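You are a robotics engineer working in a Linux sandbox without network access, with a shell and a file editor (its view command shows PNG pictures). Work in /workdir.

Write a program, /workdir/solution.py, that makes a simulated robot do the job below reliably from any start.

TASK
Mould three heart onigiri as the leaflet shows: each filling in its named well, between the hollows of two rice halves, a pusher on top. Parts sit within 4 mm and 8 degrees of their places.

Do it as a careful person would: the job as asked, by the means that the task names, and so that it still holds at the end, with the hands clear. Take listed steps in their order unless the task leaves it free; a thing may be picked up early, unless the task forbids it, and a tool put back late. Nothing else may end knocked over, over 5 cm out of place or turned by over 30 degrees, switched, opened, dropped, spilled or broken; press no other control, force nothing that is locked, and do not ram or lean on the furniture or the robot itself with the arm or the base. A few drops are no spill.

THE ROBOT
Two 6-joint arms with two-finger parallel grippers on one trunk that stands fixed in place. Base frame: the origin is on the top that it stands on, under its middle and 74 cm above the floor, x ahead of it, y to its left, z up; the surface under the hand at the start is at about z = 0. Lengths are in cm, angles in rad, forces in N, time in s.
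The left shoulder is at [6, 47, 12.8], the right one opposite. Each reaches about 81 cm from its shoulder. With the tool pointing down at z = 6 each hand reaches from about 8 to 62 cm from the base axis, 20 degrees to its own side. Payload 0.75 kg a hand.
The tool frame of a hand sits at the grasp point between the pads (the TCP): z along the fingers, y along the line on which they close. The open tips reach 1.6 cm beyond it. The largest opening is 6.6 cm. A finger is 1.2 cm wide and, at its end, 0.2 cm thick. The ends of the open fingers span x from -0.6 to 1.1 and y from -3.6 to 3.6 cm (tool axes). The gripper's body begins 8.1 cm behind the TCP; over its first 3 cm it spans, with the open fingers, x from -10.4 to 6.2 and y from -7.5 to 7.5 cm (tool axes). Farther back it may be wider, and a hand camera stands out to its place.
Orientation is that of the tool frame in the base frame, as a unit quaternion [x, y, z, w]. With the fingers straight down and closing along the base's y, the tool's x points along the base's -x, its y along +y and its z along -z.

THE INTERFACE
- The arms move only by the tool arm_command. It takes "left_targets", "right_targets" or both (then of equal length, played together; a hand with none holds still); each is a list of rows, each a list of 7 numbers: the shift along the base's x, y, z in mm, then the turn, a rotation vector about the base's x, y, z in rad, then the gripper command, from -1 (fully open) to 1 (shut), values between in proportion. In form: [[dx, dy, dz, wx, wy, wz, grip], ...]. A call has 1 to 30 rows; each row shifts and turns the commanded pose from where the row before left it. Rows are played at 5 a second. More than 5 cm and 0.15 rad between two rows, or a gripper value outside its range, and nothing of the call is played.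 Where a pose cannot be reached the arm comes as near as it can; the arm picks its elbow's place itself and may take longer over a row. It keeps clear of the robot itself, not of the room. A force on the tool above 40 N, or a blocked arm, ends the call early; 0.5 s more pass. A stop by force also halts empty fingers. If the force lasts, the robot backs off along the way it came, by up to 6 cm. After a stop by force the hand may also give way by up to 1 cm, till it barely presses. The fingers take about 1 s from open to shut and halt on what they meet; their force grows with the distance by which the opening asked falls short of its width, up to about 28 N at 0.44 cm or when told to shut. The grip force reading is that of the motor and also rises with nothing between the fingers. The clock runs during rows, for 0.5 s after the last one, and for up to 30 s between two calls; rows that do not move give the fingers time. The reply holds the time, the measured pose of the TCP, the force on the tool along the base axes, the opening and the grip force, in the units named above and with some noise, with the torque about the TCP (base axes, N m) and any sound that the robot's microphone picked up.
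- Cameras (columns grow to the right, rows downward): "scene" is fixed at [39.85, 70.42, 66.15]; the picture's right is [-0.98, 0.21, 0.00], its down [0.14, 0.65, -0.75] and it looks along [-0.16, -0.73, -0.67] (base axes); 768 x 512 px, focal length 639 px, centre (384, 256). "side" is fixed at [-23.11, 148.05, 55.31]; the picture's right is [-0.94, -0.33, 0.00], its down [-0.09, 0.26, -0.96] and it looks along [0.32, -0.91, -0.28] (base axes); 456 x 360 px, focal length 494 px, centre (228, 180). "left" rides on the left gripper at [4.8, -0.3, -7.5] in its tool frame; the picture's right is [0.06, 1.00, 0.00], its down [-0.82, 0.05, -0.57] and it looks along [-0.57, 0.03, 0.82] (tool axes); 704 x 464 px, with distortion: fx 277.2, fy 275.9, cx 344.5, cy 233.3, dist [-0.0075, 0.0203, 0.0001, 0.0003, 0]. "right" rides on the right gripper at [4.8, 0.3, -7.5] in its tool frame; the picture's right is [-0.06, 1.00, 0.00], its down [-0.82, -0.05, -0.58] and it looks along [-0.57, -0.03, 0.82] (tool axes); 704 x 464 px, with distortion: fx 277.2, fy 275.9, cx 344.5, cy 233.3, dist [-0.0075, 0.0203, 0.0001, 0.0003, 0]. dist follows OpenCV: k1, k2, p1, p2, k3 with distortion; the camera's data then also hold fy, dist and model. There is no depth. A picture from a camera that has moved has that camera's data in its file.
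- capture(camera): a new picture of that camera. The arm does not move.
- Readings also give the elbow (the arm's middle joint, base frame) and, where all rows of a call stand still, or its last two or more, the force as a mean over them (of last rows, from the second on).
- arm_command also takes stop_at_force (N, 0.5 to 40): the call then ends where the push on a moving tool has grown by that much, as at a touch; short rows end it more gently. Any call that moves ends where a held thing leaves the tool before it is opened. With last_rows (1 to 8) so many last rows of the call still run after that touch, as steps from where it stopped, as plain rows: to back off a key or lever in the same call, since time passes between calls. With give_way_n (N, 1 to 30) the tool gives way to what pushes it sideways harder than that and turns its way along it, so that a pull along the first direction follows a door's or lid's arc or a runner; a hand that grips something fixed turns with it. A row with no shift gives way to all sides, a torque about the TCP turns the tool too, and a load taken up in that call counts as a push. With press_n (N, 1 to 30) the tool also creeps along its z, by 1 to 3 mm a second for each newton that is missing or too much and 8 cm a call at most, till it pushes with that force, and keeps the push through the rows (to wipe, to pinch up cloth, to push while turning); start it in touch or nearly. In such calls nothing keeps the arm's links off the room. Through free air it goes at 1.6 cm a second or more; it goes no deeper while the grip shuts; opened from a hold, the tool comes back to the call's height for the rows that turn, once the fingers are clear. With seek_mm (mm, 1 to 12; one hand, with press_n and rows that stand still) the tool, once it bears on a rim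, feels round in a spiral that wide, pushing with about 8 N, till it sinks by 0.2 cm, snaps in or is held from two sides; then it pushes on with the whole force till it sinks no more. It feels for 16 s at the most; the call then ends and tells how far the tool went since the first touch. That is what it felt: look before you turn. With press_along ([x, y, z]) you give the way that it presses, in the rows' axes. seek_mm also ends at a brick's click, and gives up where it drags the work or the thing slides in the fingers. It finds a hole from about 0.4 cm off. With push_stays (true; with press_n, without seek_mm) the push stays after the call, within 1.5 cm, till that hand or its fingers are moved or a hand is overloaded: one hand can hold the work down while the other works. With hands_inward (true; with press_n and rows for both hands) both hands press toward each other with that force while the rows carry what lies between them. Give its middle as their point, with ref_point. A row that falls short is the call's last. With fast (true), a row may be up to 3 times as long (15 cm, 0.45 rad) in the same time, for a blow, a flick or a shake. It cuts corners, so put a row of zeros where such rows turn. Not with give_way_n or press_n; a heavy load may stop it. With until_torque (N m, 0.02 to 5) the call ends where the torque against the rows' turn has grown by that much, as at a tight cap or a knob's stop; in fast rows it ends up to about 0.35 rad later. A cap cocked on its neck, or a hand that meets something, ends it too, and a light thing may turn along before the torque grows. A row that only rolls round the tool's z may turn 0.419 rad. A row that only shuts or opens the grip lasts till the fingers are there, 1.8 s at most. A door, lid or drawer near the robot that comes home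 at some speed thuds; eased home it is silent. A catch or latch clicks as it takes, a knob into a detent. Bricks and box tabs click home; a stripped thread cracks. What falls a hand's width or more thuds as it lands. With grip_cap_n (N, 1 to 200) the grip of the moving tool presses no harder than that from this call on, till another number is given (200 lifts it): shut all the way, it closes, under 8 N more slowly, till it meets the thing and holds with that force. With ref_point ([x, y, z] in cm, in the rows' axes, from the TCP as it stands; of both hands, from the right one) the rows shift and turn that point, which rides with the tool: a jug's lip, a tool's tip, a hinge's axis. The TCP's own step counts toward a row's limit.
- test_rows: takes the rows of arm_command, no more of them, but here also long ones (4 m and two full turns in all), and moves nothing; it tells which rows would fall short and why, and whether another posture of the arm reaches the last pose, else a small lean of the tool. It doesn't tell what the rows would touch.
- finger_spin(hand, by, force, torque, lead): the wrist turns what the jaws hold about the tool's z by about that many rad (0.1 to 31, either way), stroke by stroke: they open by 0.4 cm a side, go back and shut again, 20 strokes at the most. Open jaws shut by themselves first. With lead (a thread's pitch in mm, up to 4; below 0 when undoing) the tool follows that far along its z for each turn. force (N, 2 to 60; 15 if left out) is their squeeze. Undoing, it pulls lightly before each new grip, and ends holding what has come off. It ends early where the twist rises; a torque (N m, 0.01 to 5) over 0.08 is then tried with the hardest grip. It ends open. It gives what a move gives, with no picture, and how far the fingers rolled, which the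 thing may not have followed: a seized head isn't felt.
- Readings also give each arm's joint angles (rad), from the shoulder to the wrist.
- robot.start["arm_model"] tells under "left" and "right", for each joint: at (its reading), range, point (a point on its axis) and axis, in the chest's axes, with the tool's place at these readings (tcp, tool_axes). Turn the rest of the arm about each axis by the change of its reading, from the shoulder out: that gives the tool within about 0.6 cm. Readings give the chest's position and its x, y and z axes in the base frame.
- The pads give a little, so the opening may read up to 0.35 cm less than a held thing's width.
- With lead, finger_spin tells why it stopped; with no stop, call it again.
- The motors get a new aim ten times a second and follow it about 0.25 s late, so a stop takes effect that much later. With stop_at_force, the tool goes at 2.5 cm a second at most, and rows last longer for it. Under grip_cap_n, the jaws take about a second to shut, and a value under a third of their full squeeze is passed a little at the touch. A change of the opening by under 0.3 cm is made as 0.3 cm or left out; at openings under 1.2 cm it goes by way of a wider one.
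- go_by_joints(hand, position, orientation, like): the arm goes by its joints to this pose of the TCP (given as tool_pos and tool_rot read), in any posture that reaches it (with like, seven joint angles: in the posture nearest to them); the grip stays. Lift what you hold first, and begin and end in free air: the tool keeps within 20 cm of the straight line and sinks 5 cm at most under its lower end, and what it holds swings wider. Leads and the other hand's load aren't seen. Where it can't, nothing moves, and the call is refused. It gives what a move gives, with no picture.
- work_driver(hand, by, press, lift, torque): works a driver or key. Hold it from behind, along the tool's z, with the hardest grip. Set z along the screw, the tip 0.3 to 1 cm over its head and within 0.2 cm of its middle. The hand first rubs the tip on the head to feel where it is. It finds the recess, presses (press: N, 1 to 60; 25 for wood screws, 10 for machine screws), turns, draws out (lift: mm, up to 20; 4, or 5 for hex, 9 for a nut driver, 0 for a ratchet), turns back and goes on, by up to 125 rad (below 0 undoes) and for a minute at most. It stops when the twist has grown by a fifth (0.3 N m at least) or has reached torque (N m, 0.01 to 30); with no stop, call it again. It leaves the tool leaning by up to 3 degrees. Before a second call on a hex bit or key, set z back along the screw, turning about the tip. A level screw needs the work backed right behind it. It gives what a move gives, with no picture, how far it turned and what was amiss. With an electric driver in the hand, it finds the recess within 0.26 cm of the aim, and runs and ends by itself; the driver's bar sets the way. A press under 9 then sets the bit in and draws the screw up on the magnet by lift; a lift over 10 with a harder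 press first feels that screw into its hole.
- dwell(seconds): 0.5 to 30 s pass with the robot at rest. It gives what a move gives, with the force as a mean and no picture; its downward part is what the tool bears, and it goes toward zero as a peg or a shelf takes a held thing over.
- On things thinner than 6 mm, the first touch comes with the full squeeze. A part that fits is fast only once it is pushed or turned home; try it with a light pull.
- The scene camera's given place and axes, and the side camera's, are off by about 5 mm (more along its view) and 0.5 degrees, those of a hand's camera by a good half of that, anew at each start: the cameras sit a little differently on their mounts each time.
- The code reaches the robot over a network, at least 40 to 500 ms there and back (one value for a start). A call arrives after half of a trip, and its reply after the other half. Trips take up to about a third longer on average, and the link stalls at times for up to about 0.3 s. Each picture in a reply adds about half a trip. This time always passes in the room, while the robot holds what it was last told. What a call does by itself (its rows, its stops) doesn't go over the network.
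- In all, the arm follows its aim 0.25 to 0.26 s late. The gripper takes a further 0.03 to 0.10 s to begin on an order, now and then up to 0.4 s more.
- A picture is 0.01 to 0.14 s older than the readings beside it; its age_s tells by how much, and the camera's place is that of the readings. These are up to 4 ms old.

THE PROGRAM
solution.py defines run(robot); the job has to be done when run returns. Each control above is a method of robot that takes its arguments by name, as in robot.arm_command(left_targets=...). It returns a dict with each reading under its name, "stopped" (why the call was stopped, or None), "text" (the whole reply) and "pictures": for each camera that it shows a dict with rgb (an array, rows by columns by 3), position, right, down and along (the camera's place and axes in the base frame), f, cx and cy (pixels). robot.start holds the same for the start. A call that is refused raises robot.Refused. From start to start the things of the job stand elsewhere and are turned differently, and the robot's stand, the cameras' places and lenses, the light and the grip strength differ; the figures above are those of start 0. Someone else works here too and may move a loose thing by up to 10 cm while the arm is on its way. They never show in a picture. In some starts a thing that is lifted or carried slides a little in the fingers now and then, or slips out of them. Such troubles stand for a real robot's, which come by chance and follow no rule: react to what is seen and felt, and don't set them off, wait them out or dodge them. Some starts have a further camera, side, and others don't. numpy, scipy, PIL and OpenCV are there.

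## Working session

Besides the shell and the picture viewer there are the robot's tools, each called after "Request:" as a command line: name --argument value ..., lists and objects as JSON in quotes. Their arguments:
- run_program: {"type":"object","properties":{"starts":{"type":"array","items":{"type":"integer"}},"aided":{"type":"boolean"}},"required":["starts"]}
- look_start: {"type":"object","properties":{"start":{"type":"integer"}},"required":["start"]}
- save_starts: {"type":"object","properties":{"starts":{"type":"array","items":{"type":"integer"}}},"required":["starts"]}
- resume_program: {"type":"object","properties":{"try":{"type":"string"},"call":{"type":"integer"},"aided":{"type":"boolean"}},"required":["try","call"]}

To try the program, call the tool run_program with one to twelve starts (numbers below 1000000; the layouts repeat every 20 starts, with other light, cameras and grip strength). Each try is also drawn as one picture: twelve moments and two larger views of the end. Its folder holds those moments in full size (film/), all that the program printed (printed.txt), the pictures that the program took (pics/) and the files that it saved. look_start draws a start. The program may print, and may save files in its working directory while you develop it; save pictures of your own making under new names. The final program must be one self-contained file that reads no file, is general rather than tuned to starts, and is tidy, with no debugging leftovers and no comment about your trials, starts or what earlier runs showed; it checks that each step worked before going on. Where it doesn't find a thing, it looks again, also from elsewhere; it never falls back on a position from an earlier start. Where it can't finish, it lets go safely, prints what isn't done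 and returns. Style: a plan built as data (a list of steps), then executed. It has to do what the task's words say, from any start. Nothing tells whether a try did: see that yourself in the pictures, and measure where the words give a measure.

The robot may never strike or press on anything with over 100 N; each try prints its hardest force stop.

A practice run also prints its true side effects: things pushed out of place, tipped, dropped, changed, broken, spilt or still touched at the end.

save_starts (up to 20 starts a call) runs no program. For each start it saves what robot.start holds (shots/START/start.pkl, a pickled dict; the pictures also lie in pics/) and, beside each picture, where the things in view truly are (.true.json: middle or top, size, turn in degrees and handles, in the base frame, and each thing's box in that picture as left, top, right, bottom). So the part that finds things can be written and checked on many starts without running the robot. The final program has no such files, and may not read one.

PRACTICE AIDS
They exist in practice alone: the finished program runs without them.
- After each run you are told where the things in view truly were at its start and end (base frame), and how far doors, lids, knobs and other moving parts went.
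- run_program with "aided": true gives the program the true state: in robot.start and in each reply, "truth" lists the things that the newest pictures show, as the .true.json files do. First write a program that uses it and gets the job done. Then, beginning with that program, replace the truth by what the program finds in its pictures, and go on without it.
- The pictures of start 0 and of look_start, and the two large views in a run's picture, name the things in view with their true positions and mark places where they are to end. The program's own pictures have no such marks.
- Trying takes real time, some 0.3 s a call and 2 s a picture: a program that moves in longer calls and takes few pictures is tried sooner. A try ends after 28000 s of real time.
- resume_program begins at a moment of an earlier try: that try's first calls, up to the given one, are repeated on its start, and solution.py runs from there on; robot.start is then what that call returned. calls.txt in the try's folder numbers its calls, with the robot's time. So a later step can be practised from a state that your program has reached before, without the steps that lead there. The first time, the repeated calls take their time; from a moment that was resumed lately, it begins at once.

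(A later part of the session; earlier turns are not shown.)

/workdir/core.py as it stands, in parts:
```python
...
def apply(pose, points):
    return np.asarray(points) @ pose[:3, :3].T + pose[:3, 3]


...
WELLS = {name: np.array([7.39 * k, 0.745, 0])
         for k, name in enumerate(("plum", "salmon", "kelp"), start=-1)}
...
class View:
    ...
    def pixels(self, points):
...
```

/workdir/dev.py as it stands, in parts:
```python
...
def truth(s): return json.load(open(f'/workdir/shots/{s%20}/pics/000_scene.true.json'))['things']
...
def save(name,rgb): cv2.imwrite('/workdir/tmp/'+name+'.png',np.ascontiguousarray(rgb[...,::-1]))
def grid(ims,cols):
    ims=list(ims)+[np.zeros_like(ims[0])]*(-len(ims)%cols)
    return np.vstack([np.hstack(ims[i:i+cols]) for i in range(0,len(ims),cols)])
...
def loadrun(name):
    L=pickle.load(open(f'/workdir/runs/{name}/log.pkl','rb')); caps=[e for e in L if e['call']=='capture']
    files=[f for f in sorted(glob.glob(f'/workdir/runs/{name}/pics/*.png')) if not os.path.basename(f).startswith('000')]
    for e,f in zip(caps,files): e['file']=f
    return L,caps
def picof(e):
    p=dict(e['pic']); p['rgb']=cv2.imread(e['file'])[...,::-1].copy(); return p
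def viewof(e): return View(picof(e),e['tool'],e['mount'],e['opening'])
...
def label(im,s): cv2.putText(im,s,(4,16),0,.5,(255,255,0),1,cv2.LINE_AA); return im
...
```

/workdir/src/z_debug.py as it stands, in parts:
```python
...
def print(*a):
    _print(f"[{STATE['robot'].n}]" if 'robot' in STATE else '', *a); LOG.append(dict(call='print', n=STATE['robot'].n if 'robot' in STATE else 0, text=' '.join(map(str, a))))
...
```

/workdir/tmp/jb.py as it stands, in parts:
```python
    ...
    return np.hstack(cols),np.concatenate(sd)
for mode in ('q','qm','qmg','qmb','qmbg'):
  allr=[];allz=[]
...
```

```bash
cd /workdir; cat tmp/slides.py; python3 tmp/slides.py 006_start0 006_start1 006_start2 006_start4 006_start8 006_start16 2>&1 | cut -c1-230 | head -80; python3 - <<'E'
from dev import *
for s in (0,1,2,3,7):
    print([(t['name'][:6],t['size']) for t in truth(s) if 'filling' in t['name']])
print([(t['name'],t['size']) for t in truth(0)])
E
```

```text
from dev import *
import sys
for name in sys.argv[1:]:
    L,caps=loadrun(name); first=None; print(name)
    for i,e in enumerate(caps):
        H=[d for d in e.get('things',[]) if d['held']]
        if not H: first=None; continue
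        H=H[0]
        if first is None:
            first=e['before']['things']; first=inverse(e['before']['tool'])@min([d for d in caps[i-1]['things'] if d['kind']==H['kind']],key=lambda d:length(d['pose'][:3,3]-caps[i-1]['tool'][:3,3]))['pose']
            first=inverse(caps[i-1]['tool'])@e['before']['tool']@first; w0=caps[i-1]['opening']; print('  ',i,e['n'],H['name'],'w',w0,end=': '); y0=None
            T=[t for t in caps[i-1]['r']['truth'] if 'foot_top_z' in t]; P=caps[i-1]['tool']@first
            t=min(T,key=lambda t:length(np.array(t['centre'])-P[:3,3])); y0=wrapped(yaw_of(true_pose(t))-yaw_of(P))
        T=[t for t in e['r']['truth'] if 'foot_top_z' in t]; TM=[t for t in T if 'mould' in t['name']]
        if 'sight_mould' not in e['where'] or not TM: continue
        M=[d for d in e['things'] if d['name']=='mould'][0]; back=true_pose(TM[0])@inverse(M['pose']); tool=back@e['tool']
        P=tool@first; c=apply(P,Z*SHAPES[H['name']].height/2)
        cand=[t for t in T if shape_of(t['name']) is SHAPES[H['name']]]
        if not cand: continue
        t=min(cand,key=lambda t:length(np.array(t['centre'])-c)); d=(np.array(t['centre'])-c)@tool[:3,:3]
        tl=t['tilt'] if t['tilt']<90 else 180-t['tilt']
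        print('(%+.2f %+.2f %+.2f y%+.0f t%d/%.0f w%.2f)'%(*d,np.degrees(wrapped(yaw_of(true_pose(t))-yaw_of(P))),tl,np.degrees(tilt_of(P)),e['opening']),end=' ') if (first is not None and ('sight_mould' not in caps[i-1]['where'] or 'sight_mould' not in caps[i-2]['where'] or not any(d['held'] for d in caps[i+1]['things']))) else None
        if not any(d['held'] for d in caps[i+1].get('things',[])): print()
006_start0
   9 25 lower half w 4.67: (-0.00 -0.13 +0.04 y+0 t1/1 w4.67) (+0.01 -0.03 +0.16 y+0 t1/1 w4.67) (-0.01 +0.01 +0.13 y-0 t1/1 w4.67) 
   21 55 lower half w 4.67: (-0.07 +0.05 -0.07 y+0 t1/1 w4.67) (-0.02 +0.03 -0.03 y+0 t1/0 w4.67) (-0.09 +0.04 +0.08 y+0 t3/0 w4.67) 
   33 84 lower half w 4.65: (-0.21 -0.25 -0.00 y+1 t1/3 w4.65) (-0.16 -0.20 +0.02 y-0 t1/0 w4.65) (-0.06 +0.00 -0.00 y-0 t1/0 w4.65) 
   50 133 plum w 1.68: (-0.06 +0.01 +0.03 y-8 t1/2 w1.66) (-0.01 -0.05 +0.09 y-8 t2/0 w1.66) (-0.04 -0.00 +0.10 y-8 t2/3 w1.66) 
   64 176 salmon w 1.68: (+0.15 -0.03 -0.24 y-1 t7/8 w1.68) (+0.15 -0.04 -0.27 y-2 t7/8 w1.68) (+0.22 +0.04 -0.16 y-1 t3/3 w1.68) 
   76 205 kelp w 1.73: (-0.13 +0.03 -0.04 y-5 t1/1 w1.73) (-0.06 +0.02 +0.04 y-5 t1/1 w1.73) (-0.05 +0.01 +0.00 y-5 t6/6 w1.73) 
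   89 244 upper half w 4.67: (-1.02 -0.55 -1.36 y+0 t1/8 w4.67) (-0.89 -0.42 -0.87 y+1 t9/2 w4.67) (-0.28 -0.09 -0.26 y+1 t19/1 w4.67) 
   103 281 upper half w 4.67: (+0.01 +0.02 -0.06 y+0 t1/2 w4.67) (-0.02 +0.02 -0.01 y+0 t0/0 w4.67) (-0.04 -0.04 -0.00 y-0 t5/0 w4.67) 
   116 319 upper half w 4.67: (+0.06 -0.12 -0.07 y-0 t4/4 w4.67) (+0.01 -0.13 -0.01 y+0 t1/0 w4.67) (-0.01 -0.08 -0.11 y-0 t1/0 w4.67) 
   130 362 pusher w 2.23: (-0.05 +0.04 +0.18 y+0 t1/1 w2.23) (-0.02 +0.02 +0.13 y+1 t0/0 w2.23) (-0.03 +0.02 +0.20 y+0 t1/0 w2.23) 
   143 401 pusher w 2.28: (-0.09 +0.06 +0.21 y-0 t6/2 w2.28) (+0.05 +0.04 +0.45 y-4 t34/33 w2.28) (-0.07 +0.04 +0.24 y+2 t1/1 w2.28) 
   157 444 pusher w 2.28: (-0.08 +0.01 +0.50 y-2 t0/1 w2.16) (-0.02 -0.01 +0.57 y-3 t2/3 w2.16) (+0.01 +0.02 +0.51 y-2 t1/2 w2.16) 
006_start1
   9 27 lower half w 4.64: (+0.00 -0.01 +0.05 y+1 t1/1 w4.64) (+0.04 +0.05 +0.06 y+1 t1/0 w4.64) (+0.07 +0.06 +0.15 y-0 t1/0 w4.64) 
   24 70 lower half w 4.64: (-0.02 +0.00 -0.05 y+1 t1/1 w4.64) (+0.04 -0.05 +0.06 y+1 t1/1 w4.64) (+0.04 +0.00 -0.04 y+1 t0/0 w4.64) 
   40 119 lower half w 4.64: (-0.03 -0.02 +0.12 y-0 t2/2 w4.64) (-0.02 -0.09 +0.08 y-0 t0/1 w4.64) (+0.00 -0.04 +0.07 y+0 t2/1 w4.64) 
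   56 165 plum w 1.64: (-0.14 -0.17 -0.09 y+3 t1/1 w1.64) (-0.16 -0.23 -0.06 y+2 t2/0 w1.64) (-0.16 -0.19 -0.04 y+3 t2/0 w1.64) 
   68 197 salmon w 1.72: (+0.04 -0.07 -0.20 y+4 t2/1 w1.72) (+0.02 -0.05 -0.13 y+4 t1/1 w1.72) (+0.01 -0.01 -0.09 y+4 t2/0 w1.72) 
   80 231 kelp w 1.68: (+0.05 -0.18 +0.04 y+4 t1/1 w1.68) (-0.06 -0.18 +0.05 y+4 t0/0 w1.68) (+0.00 -0.12 +0.10 y+4 t1/0 w1.68) 
006_start2
   7 21 lower half w 4.64: (+0.07 -0.09 +0.06 y+0 t0/1 w4.64) (+0.11 -0.04 +0.11 y-0 t1/0 w4.64) (+0.04 -0.07 +0.08 y-0 t1/0 w4.64) 
   20 55 lower half w 4.64: (-0.04 +0.09 +0.02 y-0 t1/1 w4.64) (-0.06 -0.03 +0.02 y+0 t1/1 w4.64) (-0.10 +0.02 -0.08 y+0 t0/0 w4.64) 
   33 93 lower half w 4.64: (-0.02 -0.09 -0.11 y-1 t3/2 w4.64) (-0.06 -0.12 -0.13 y-1 t0/0 w4.64) (+0.04 -0.01 +0.00 y-1 t1/0 w4.64) 
   52 145 plum w 1.63: (-0.09 -0.08 -0.02 y-4 t2/3 w1.63) (-0.12 +0.02 +0.06 y-4 t2/0 w1.63) (-0.10 +0.01 +0.00 y-4 t2/0 w1.63) 
   65 184 salmon w 1.63: (+0.17 +0.10 -0.34 y-0 t1/0 w1.63) (+0.24 +0.12 -0.28 y-0 t1/0 w1.63) (+0.27 +0.11 -0.29 y-0 t1/0 w1.63) 
   77 219 kelp w 1.71: (+0.03 -0.07 +0.04 y-3 t1/1 w1.71) (-0.01 -0.07 +0.02 y-3 t0/0 w1.71) (-0.03 -0.12 -0.03 y-3 t1/1 w1.71) 
   89 251 upper half w 4.64: (-0.99 -0.46 -1.20 y+0 t1/8 w4.64) (-0.66 -0.20 -0.60 y-0 t9/3 w4.64) (-0.24 -0.09 -0.21 y-0 t6/0 w4.64) 
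   103 291 upper half w 4.64: (+0.14 +0.14 +0.05 y-0 t3/2 w4.64) (+0.13 +0.03 +0.04 y-1 t1/2 w4.64) (+0.02 +0.08 +0.06 y-0 t1/2 w4.64) 
   117 332 upper half w 4.64: (+0.08 -0.00 +0.02 y+1 t2/4 w4.64) (+0.01 -0.05 +0.03 y+1 t2/3 w4.64) (+0.13 +0.01 +0.09 y+0 t3/2 w4.64) 
   129 364 pusher w 2.28: (-0.10 -0.03 +0.15 y+1 t2/1 w2.28) (-0.12 +0.03 +0.16 y+0 t1/1 w2.28) (-0.12 +0.07 +0.21 y-2 t5/1 w2.28) 
   142 403 pusher w 2.24: (-0.04 +0.04 +0.09 y-0 t2/2 w2.24) (-0.12 +0.03 +0.12 y-0 t0/1 w2.24) (-0.07 -0.00 +0.09 y-0 t0/0 w2.24) 
   154 438 pusher w 2.24: (+0.02 -0.02 +0.00 y+1 t1/1 w2.24) (+0.06 +0.05 +0.08 y+1 t1/1 w2.24) (-0.00 -0.02 +0.07 y+1 t0/0 w2.24) 
006_start4
   12 33 lower half w 4.67: (-1.34 +0.29 -0.59 y-0 t2/7 w4.65) (-1.08 +0.23 -0.59 y-1 t7/1 w4.65) (-0.68 +0.07 -1.08 y+1 t22/3 w4.79) 
   27 77 lower half w 4.62: (-0.10 -0.05 -0.02 y-1 t2/2 w4.62) (+0.02 -0.09 +0.10 y-1 t0/0 w4.62) (+0.05 -0.07 +0.01 y-1 t1/0 w4.62) 
   40 116 lower half w 4.62: (-0.03 +0.06 +0.03 y-1 t2/2 w4.62) (+0.02 +0.04 +0.12 y-1 t0/1 w4.62) (-0.01 +0.16 +0.14 y-1 t1/1 w4.62) 
   56 158 plum w 1.65: (-0.42 -0.22 +0.05 y+1 t5/3 w1.65) (-0.32 -0.21 +0.01 y+1 t11/9 w1.65)    69 201 plum w 1.67: (-0.34 -0.21 -0.03 y+1 t4/3 w1.67) (-0.35 -0.22 +0.07 y+1 t3/0 w1.67) (-0.12 -0.22 -0.52 y+6 t0/7 w1.84) 
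006_start8
   17 48 lower half w 4.62: (+0.05 +0.11 +0.14 y-1 t5/1 w4.60) (+0.01 +0.12 +0.07 y-2 t4/2 w4.60) (+0.03 +0.02 +0.17 y-1 t5/0 w4.60) 
   29 78 lower half w 4.6: (-0.02 +0.01 -0.10 y-1 t0/0 w4.60) (+0.01 +0.07 -0.02 y-1 t0/0 w4.60) (+0.01 -0.01 -0.09 y-2 t1/1 w4.60) 
   45 124 lower half w 4.67: (-0.01 -0.00 +0.02 y-1 t1/1 w4.67) (+0.02 +0.00 +0.07 y+0 t1/1 w4.67) (-0.03 -0.06 +0.06 y+0 t1/0 w4.67) 
   59 159 plum w 1.66: (-0.09 -0.20 -0.06 y-11 t2/2 w1.66) (-0.11 -0.16 -0.06 y-10 t1/0 w1.66) (-0.05 -0.17 +0.00 y-10 t1/0 w1.66) 
   72 198 salmon w 1.68: (+0.19 +0.16 -0.26 y-5 t1/1 w1.68) (+0.28 +0.14 -0.24 y-5 t1/0 w1.68) (+0.21 +0.07 -0.17 y-5 t1/0 w1.68) 
   84 231 kelp w 1.63: (-0.29 +0.03 -0.10 y-3 t3/3 w1.63) (-0.36 +0.13 -0.09 y-2 t2/1 w1.63) (-0.03 -0.10 +0.08 y-2 t14/14 w1.63) 
   98 274 upper half w 4.62: (+0.05 +0.09 +0.01 y-0 t3/0 w4.62) (-0.01 +0.03 +0.05 y-1 t3/0 w4.62) (+0.05 +0.05 +0.01 y-0 t3/0 w4.62) 
   111 310 upper half w 4.62:    118 333 upper half w 4.62: (+0.01 +0.18 -0.00 y-1 t2/0 w4.62) (+0.01 +0.17 +0.07 y-0 t2/0 w4.62) (-0.05 +0.10 +0.04 y+0 t2/0 w4.62) 
   132 372 upper half w 4.67: (+0.08 +0.02 +0.08 y+0 t1/1 w4.67) (+0.15 +0.02 +0.06 y+1 t2/1 w4.67) (+0.05 +0.08 +0.06 y-0 t1/1 w4.67) 
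   144 408 pusher w 2.25: (-0.18 -0.05 -0.01 y+0 t1/1 w2.25) (-0.07 +0.08 +0.30 y+1 t0/0 w2.19) (-0.04 +0.02 +0.27 y+1 t0/0 w2.19) 
   158 450 pusher w 2.25: (-0.03 -0.05 +0.03 y+1 t0/1 w2.25) (+0.01 +0.03 +0.11 y+1 t1/1 w2.25) (-0.00 +0.04 +0.09 y+1 t0/0 w2.25) 
   169 477 pusher w 2.28: (-0.04 -0.07 +0.10 y+3 t3/1 w2.28) (+0.02 -0.15 +0.19 y+3 t4/0 w2.28) (+0.03 -0.08 -0.12 y+4 t0/6 w2.28) 
006_start16
   9 29 lower half w 4.62: (-0.04 -0.05 +0.05 y-0 t0/1 w4.62) (+0.02 -0.00 +0.05 y-1 t0/0 w4.62) (+0.10 -0.03 -0.05 y+0 t18/0 w4.64) 
   22 68 lower half w 4.62: (-0.07 -0.04 -0.05 y-0 t0/0 w4.62) (-0.01 -0.04 -0.11 y-1 t1/0 w4.62) (-0.02 -0.08 -0.14 y-0 t1/0 w4.62) 
   37 112 lower half w 4.64: (-0.06 -0.06 -0.08 y-1 t1/1 w4.64) (-0.05 -0.04 -0.10 y-1 t0/0 w4.64) (-0.02 +0.00 -0.10 y-1 t2/1 w4.64) 
   53 159 plum w 1.67: (+0.00 -0.01 +0.07 y-1 t1/3 w1.67) (+0.01 -0.04 +0.03 y-1 t2/1 w1.67) (-0.01 -0.02 +0.09 y-1 t2/0 w1.67) 
   66 197 salmon w 1.65: (+0.09 +0.06 -0.23 y+2 t0/1 w1.65) (+0.18 +0.04 -0.23 y+2 t1/0 w1.65) (+0.20 -0.03 -0.29 y+3 t1/1 w1.65) 
   79 237 kelp w 1.72: (-0.07 +0.02 +0.01 y-0 t0/1 w1.72) (-0.07 -0.00 -0.03 y-0 t25/25 w1.72)    89 267 kelp w 1.67: (+0.05 -0.00 -0.39 y+0 t51/1 w1.67) (+0.10 +0.02 -0.35 y-0 t75/23 w1.67)    100 298 kelp w 1.72: (+0.10 +0.02 -0
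   129 388 upper half w 4.69: (-0.06 +0.03 -0.04 y+0 t1/1 w4.69) (-0.02 +0.03 -0.05 y-0 t1/0 w4.69) (+0.04 -0.02 -0.03 y+1 t0/0 w4.69) 
   140 414 upper half w 4.62: (+0.01 -0.02 +0.01 y+1 t1/1 w4.62) (+0.02 -0.04 -0.05 y+1 t0/1 w4.62) (-0.02 -0.01 -0.09 y+1 t1/0 w4.62) 
   154 456 upper half w 4.66: (-0.07 -0.06 -0.03 y+0 t1/1 w4.66) (-0.13 -0.11 -0.06 y+1 t1/1 w4.66) (-0.09 -0.05 -0.12 y+1 t1/0 w4.66) 
   168 499 pusher w 2.29: (-0.01 +0.09 +0.08 y+0 t1/1 w2.29) (+0.01 +0.05 +0.10 y-0 t0/0 w2.29) (-0.03 +0.06 +0.15 y+0 t0/0 w2.29) 
   181 537 pusher w 2.24: (-0.06 -0.06 +0.10 y-1 t1/2 w2.24) (-0.04 +0.01 +0.15 y-1 t1/0 w2.24) (+0.01 +0.01 +0.04 y-1 t0/1 w2.27) 
   195 575 pusher w 2.29: (-0.13 -0.05 -0.02 y+0 t1/0 w2.29) (-0.10 -0.02 +0.04 y+1 t0/0 w2.29) (-0.12 +0.01 +0.03 y-0 t0/0 w2.29) 
[('plum f', [1.8, 1.7, 1.6]), ('salmon', [1.8, 1.7, 1.6]), ('kelp f', [1.8, 1.7, 1.6]), ('teal f', [23.0, 28.0, 1.3])]
[('plum f', [1.8, 1.7, 1.6]), ('salmon', [1.8, 1.7, 1.6]), ('kelp f', [1.8, 1.7, 1.6]), ('teal f', [23.0, 28.0, 1.3])]
[('plum f', [1.8, 1.7, 1.6]), ('salmon', [1.8, 1.7, 1.6]), ('kelp f', [1.8, 1.7, 1.6]), ('teal f', [23.0, 28.0, 1.3])]
[('plum f', [1.8, 1.7, 1.6]), ('salmon', [1.8, 1.7, 1.6]), ('kelp f', [1.8, 1.7, 1.6]), ('teal f', [23.0, 28.0, 1.3])]
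[('plum f', [1.8, 1.7, 1.6]), ('salmon', [1.8, 1.7, 1.6]), ('kelp f', [1.8, 1.7, 1.6]), ('teal f', [23.0, 28.0, 1.3])]
[('triple heart mould', [23.2, 10.4, 5.1]), ('rice heart half', [5.5, 4.9, 1.6]), ('rice heart half', [5.5, 4.9, 1.6]), ('plum filling', [1.8, 1.7, 1.6]), ('heart pusher', [5.5, 4.9, 3.6]), ('rice heart half', [5.5, 4.9, 1.6]), ('rice heart half', [5.5, 4.9, 1.6]), ('salmon filling', [1.8, 1.7, 1.6]), ('heart pusher', [5.5, 4.9, 3.6]), ('rice heart half', [5.5, 4.9, 1.6]), ('rice heart half', [5.5, 4.9, 1.6]), ('kelp filling', [1.8, 1.7, 1.6]), ('heart pusher', [5.5, 4.9, 3.6]), ('teal filling tray', [23.0, 28.0, 1.3]), ('black rice tray', [23.0, 28.0, 1.3]), ('onigiri leaflet', [42.0, 19.3, 26.5])]
```

```bash
cd /workdir; cat > tmp/fv.py <<'E'
from dev import *
ims=[]
for s in (0,2,8,16):
    L,caps=loadrun(f'006_start{s}'); seen=set(); row=[]
    for i,e in enumerate(caps):
        H=[d for d in e.get('things',[]) if d['held'] and d['kind']=='filling']
        if H and H[0]['name'] not in seen:
            seen.add(H[0]['name']); j=i
            while any(d['held'] for d in caps[j]['things']): j+=1
            for k in (i-2,j-1,j+1):
                ee=caps[k]; v=viewof(ee); T=[d for d in ee['things'] if d['name']==H[0]['name']]
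                if not T: T=H
                u,w=np.int32(v.pixels(apply(T[0]['pose'],Z*.8))); u=np.clip(u,60,640); w=np.clip(w,60,400)
                row.append(label(cv2.resize(picof(ee)['rgb'][w-56:w+56,u-56:u+56],None,fx=1.6,fy=1.6,interpolation=cv2.INTER_CUBIC),f'{s}:{k}'))
    ims+=row[:9]
save('v',grid(ims,9))
E
python3 tmp/fv.py
```

```text
(no output)
```

View /workdir/tmp/v.png

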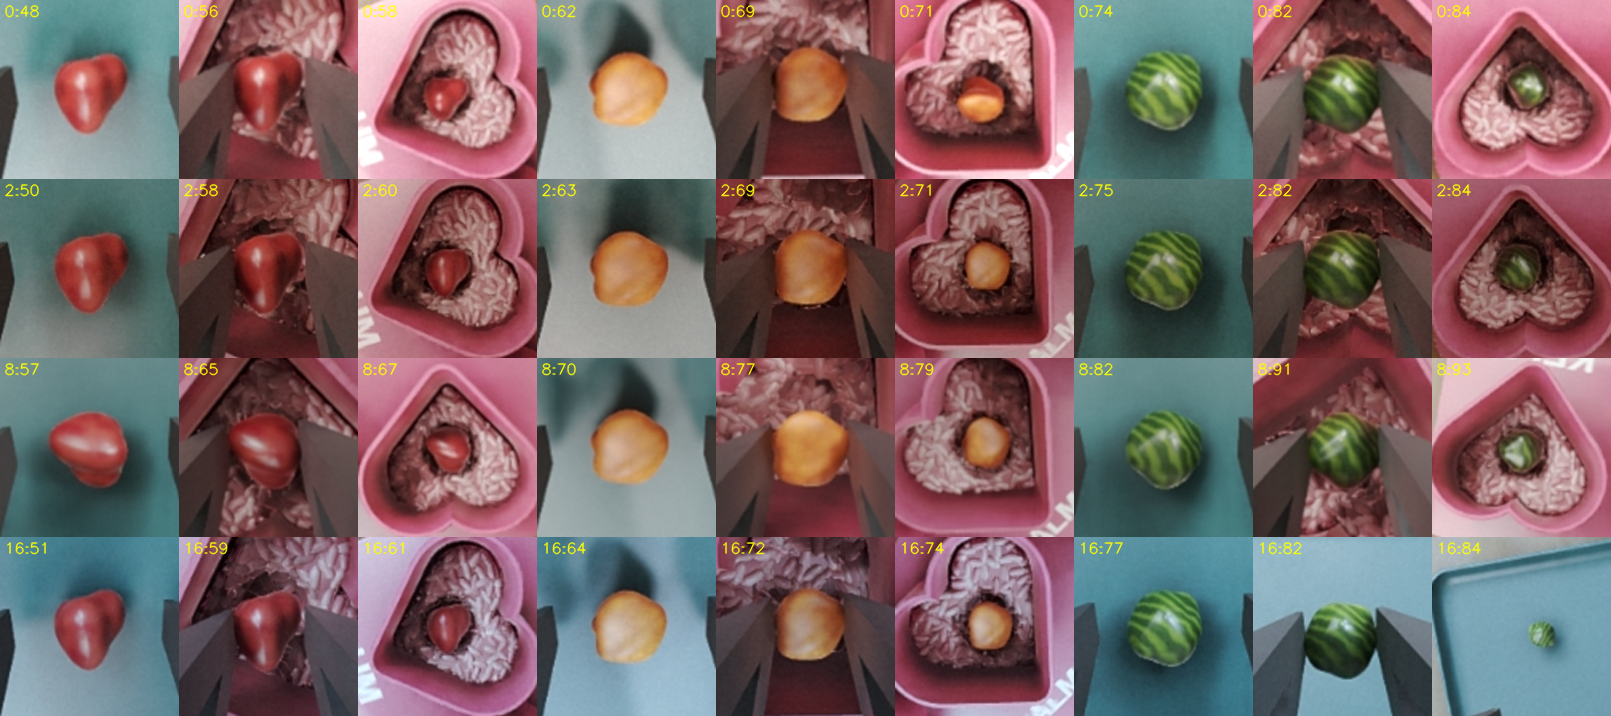

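```bash
cd /workdir; python3 - <<'E'
from dev import *
for s in (0,1,2,4,8,16):
    L,caps=loadrun(f'006_start{s}'); print(s,' ;; '.join(e['line'].split(' ',1)[1].replace(' half','').replace('yaw ','y').replace('tilt ','t') for e in L if e['call']=='placed' and ('lower' in e['line'] or e['step'][0] in WELLS)))
for s in range(5):
    print([(t['name'][:4],round(t['yaw'])) for t in truth(s)])
E
```

```text
0 lower>plum h132 t5 | [ 0.1  -0.01  1.8 ] y0 t0 ;; lower>salmon h-48 t10 | [-0.14  0.05  1.8 ] y0 t0 ;; lower>kelp h48 t25 | [-0.09  0.    1.8 ] y0 t0 ;; plum>plum h165 t10 | [ 0.26 -0.17  2.6 ] y-3 t41 ;; salmon>salmon h45 t5 | [-0.39 -0.07  2.6 ] y-3 t42 ;; kelp>kelp h270 t15 | [-0.16 -0.18  2.6 ] y-12 t38
1 lower>plum h132 t10 | [0.   0.06 1.8 ] y-1 t0 ;; lower>salmon h132 t10 | [ 0.18 -0.04  1.8 ] y0 t0 ;; lower>kelp h132 t10 | [-0.08  0.12  1.8 ] y0 t0 ;; plum>plum h255 t25 | [0.05 0.14 2.5 ] y3 t0 ;; salmon>salmon h165 t10 | [0.14 0.1  2.5 ] y5 t0 ;; kelp>kelp h270 t20 | [ 0.04 -0.07  3.7 ] y4 t1
2 lower>plum h132 t5 | [-0.   -0.05  1.8 ] y0 t0 ;; lower>salmon h-48 t20 | [-0.17 -0.    1.8 ] y0 t0 ;; lower>kelp h0 t30 | [ 0.03 -0.12  1.8 ] y-1 t0 ;; plum>plum h165 t15 | [ 0.1  -0.07  2.5 ] y-7 t0 ;; salmon>salmon h45 t5 | [0.14 0.04 2.5 ] y5 t5 ;; kelp>kelp h270 t15 | [ 0.24 -0.06  2.5 ] y0 t0
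4 lower>plum h-132 t15 | [0.41 0.71 2.8 ] y-9 t90 ;; lower>salmon h-132 t5 | [ 0.12 -0.03  1.8 ] y-1 t0 ;; lower>kelp h180 t5 | [-0.06  0.08  1.8 ] y0 t0 ;; plum>plum h270 t20 | [0.71 0.15 5.6 ] y1 t1 ;; plum>plum h270 t20 | [-1.49  0.15  4.2 ] y-165 t131
8 lower>plum h180 t30 | [-0.07  0.07  1.8 ] y-1 t0 ;; lower>salmon h180 t20 | [0.06 0.08 1.8 ] y1 t0 ;; lower>kelp h132 t15 | [-0.02  0.05  1.8 ] y0 t0 ;; plum>plum h270 t20 | [0.15 0.01 2.5 ] y-12 t0 ;; salmon>salmon h45 t5 | [0.26 0.11 2.5 ] y-3 t0 ;; kelp>kelp h285 t20 | [0.08 0.06 2.5 ] y-8 t0
16 lower>plum h48 t10 | [0.01 0.11 1.8 ] y-3 t0 ;; lower>salmon h0 t25 | [0.07 0.06 1.8 ] y-2 t0 ;; lower>kelp h0 t35 | [-0.18 -0.03  1.8 ] y-1 t0 ;; plum>plum h165 t10 | [0.01 0.11 2.5 ] y-2 t0 ;; salmon>salmon h45 t5 | [ 0.05 -0.04  2.5 ] y7 t0 ;; kelp>kelp h270 t15 | [ 0.87 -0.86  7.8 ] y1 t25 ;; kelp>kelp h270 t15 | [-0.1   0.36  7.  ] y0 t76 ;; kelp>kelp h270 t15 | [ 0.92 -1.59  8.  ] y1 t118 ;; kelp>kelp h270 t15 | [-0.22 -0.22  2.6 ] y-175 t161
[('trip', -70), ('rice', -90), ('rice', 81), ('plum', -90), ('hear', -96), ('rice', -99), ('rice', 88), ('salm', -90), ('hear', -87), ('rice', -92), ('rice', 90), ('kelp', -90), ('hear', -83), ('teal', -90), ('blac', -94), ('onig', -91)]
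[('trip', -150), ('rice', -83), ('rice', 88), ('plum', -93), ('hear', -99), ('rice', -92), ('rice', 95), ('salm', -93), ('hear', -90), ('rice', -85), ('rice', 97), ('kelp', -93), ('hear', -86), ('blac', -87), ('teal', -93), ('onig', -89)]
[('trip', -80), ('rice', -90), ('rice', 81), ('plum', -97), ('hear', -103), ('rice', -99), ('rice', 88), ('salm', -97), ('hear', -94), ('rice', -92), ('rice', 90), ('kelp', -97), ('hear', -90), ('teal', -97), ('blac', -94), ('onig', -92)]
[('trip', -88), ('rice', -90), ('rice', 81), ('plum', -90), ('hear', -96), ('rice', -99), ('rice', 88), ('salm', -90), ('hear', 138), ('rice', -92), ('rice', 90), ('kelp', -90), ('hear', -83), ('blac', -94), ('teal', -90), ('onig', -90)]
[('trip', 42), ('rice', -87), ('rice', 84), ('plum', -88), ('hear', -94), ('rice', -96), ('rice', 91), ('salm', -88), ('hear', -85), ('rice', -89), ('rice', 93), ('kelp', -88), ('hear', -81), ('teal', -88), ('blac', -91), ('onig', -89)]
```

```bash
cd /workdir; sed -i "s/for mode in ('q','qm','qmg','qmb','qmbg')/for mode in ('qmb',)/; s/if mode in('qm',): print(s,side,len(D),np.degrees(x\[:6\]).round(1),x\[6:9\],np.degrees(x\[9:12\]).round(1),'rms'.*/print(s,side,len(D),np.degrees(x[:6]).round(1),x[6:9],np.degrees(x[9:12]).round(1),x[12:15],np.degrees(x[15:18]).round(1))/" tmp/jb.py; python3 tmp/jb.py
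cat > tmp/st.py <<'E'
from dev import *
ims=[]
for s,idx in ((0,(0,1,42,43)),(8,(0,1,52,53)),(16,(0,1,45,46))):
    L,caps=loadrun(f'006_start{s}'); st=[i for i,e in enumerate(caps) if 'station' in e['where']]
    r=[i for i in st if caps[i]['side']=='right']
    for i in st[:1]+r[:2]: ims.append(label(cv2.resize(picof(caps[i])['rgb'],None,fx=.8,fy=.8,interpolation=cv2.INTER_AREA),f'{s}:{i}'))
save('v',grid(ims,3))
E
python3 tmp/st.py
```

```text
0 left 37 [ 0.6 -0.4  0.1 -1.6  1.1  1.1] [ 0.06 -0.02 -0.16] [ 0.3  0.1 -0. ] [0.5  0.   0.06] [ 0.5  0.2 -0.1]
0 right 27 [-0.   0.5  0.4  0.4  0.9 -5.1] [ 0.02  0.03 -0.13] [-0.2  0.1 -0.1] [ 0.6  -0.15  0.13] [ 0.3 -0.4 -0. ]
1 left 20 [-0.4 -0.4  0.1  0.9  0.8  1.3] [-0.09 -0.05 -0.07] [ 0.1  0.  -0. ] [0.09 0.03 0.04] [0.1 0.2 0. ]
1 right 12 [-0.9  0.8 -0.3  3.1  1.   1. ] [ 0.11 -0.05 -0.25] [-0.2 -0.3  0. ] [ 0.39 -0.26  0.13] [ 0.8 -0.  -0.1]
2 left 30 [-0.3 -0.2  0.1  0.1  2.5 -0.6] [ 0.07 -0.07 -0.14] [ 0.1 -0.3  0. ] [ 0.87 -0.05 -0.03] [ 0.5 -0.2  0. ]
2 right 23 [ 0.2  0.  -0.2 -0.8  1.9 -2.3] [-0.04  0.01 -0.09] [-0.3 -0.1 -0. ] [0.55 0.06 0.07] [0.  0.2 0. ]
4 left 24 [-0.2 -0.7  0.3  0.  -2.6  1.3] [ 0.07  0.09 -0.18] [-0.2 -0.1 -0. ] [-0.94 -0.18  0.01] [0.3 0.4 0. ]
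4 right 11 [ 0.1  1.1 -0.3  0.4  0.5  1.2] [ 0.04  0.08 -0.05] [0.1 0.3 0. ] [ 0.25 -0.29  0.09] [ 0.9 -0.4  0. ]
8 left 33 [-0.6 -0.5 -0.   2.  -0.  -0.7] [ 0.03 -0.07 -0.12] [-0.3 -0.1  0. ] [0.03 0.2  0.13] [0.1 0.4 0.1]
8 right 26 [ 1.   0.6  0.2 -3.1 -0.2 -2. ] [ 0.05  0.04 -0.13] [-0. -0. -0.] [0.24 0.15 0.17] [ 0.  -0.5  0.1]
16 left 36 [-0.4  0.  -0.   1.5  0.2  1.7] [-0.07 -0.03 -0.07] [-0.1 -0.1 -0. ] [0.1  0.16 0.16] [-0.   0.1  0. ]
16 right 38 [ 0.2  0.6 -0.4 -0.4  0.9  0.9] [ 0.1  -0.   -0.38] [-0.1  0.2  0. ] [ 0.24 -0.01 -0.2 ] [ 0.6 -0.   0. ]
qmb rms [0.07 0.06 0.04 0.25 0.3  0.15] p95 [0.14 0.11 0.09 0.49 0.67 0.3 ]
```

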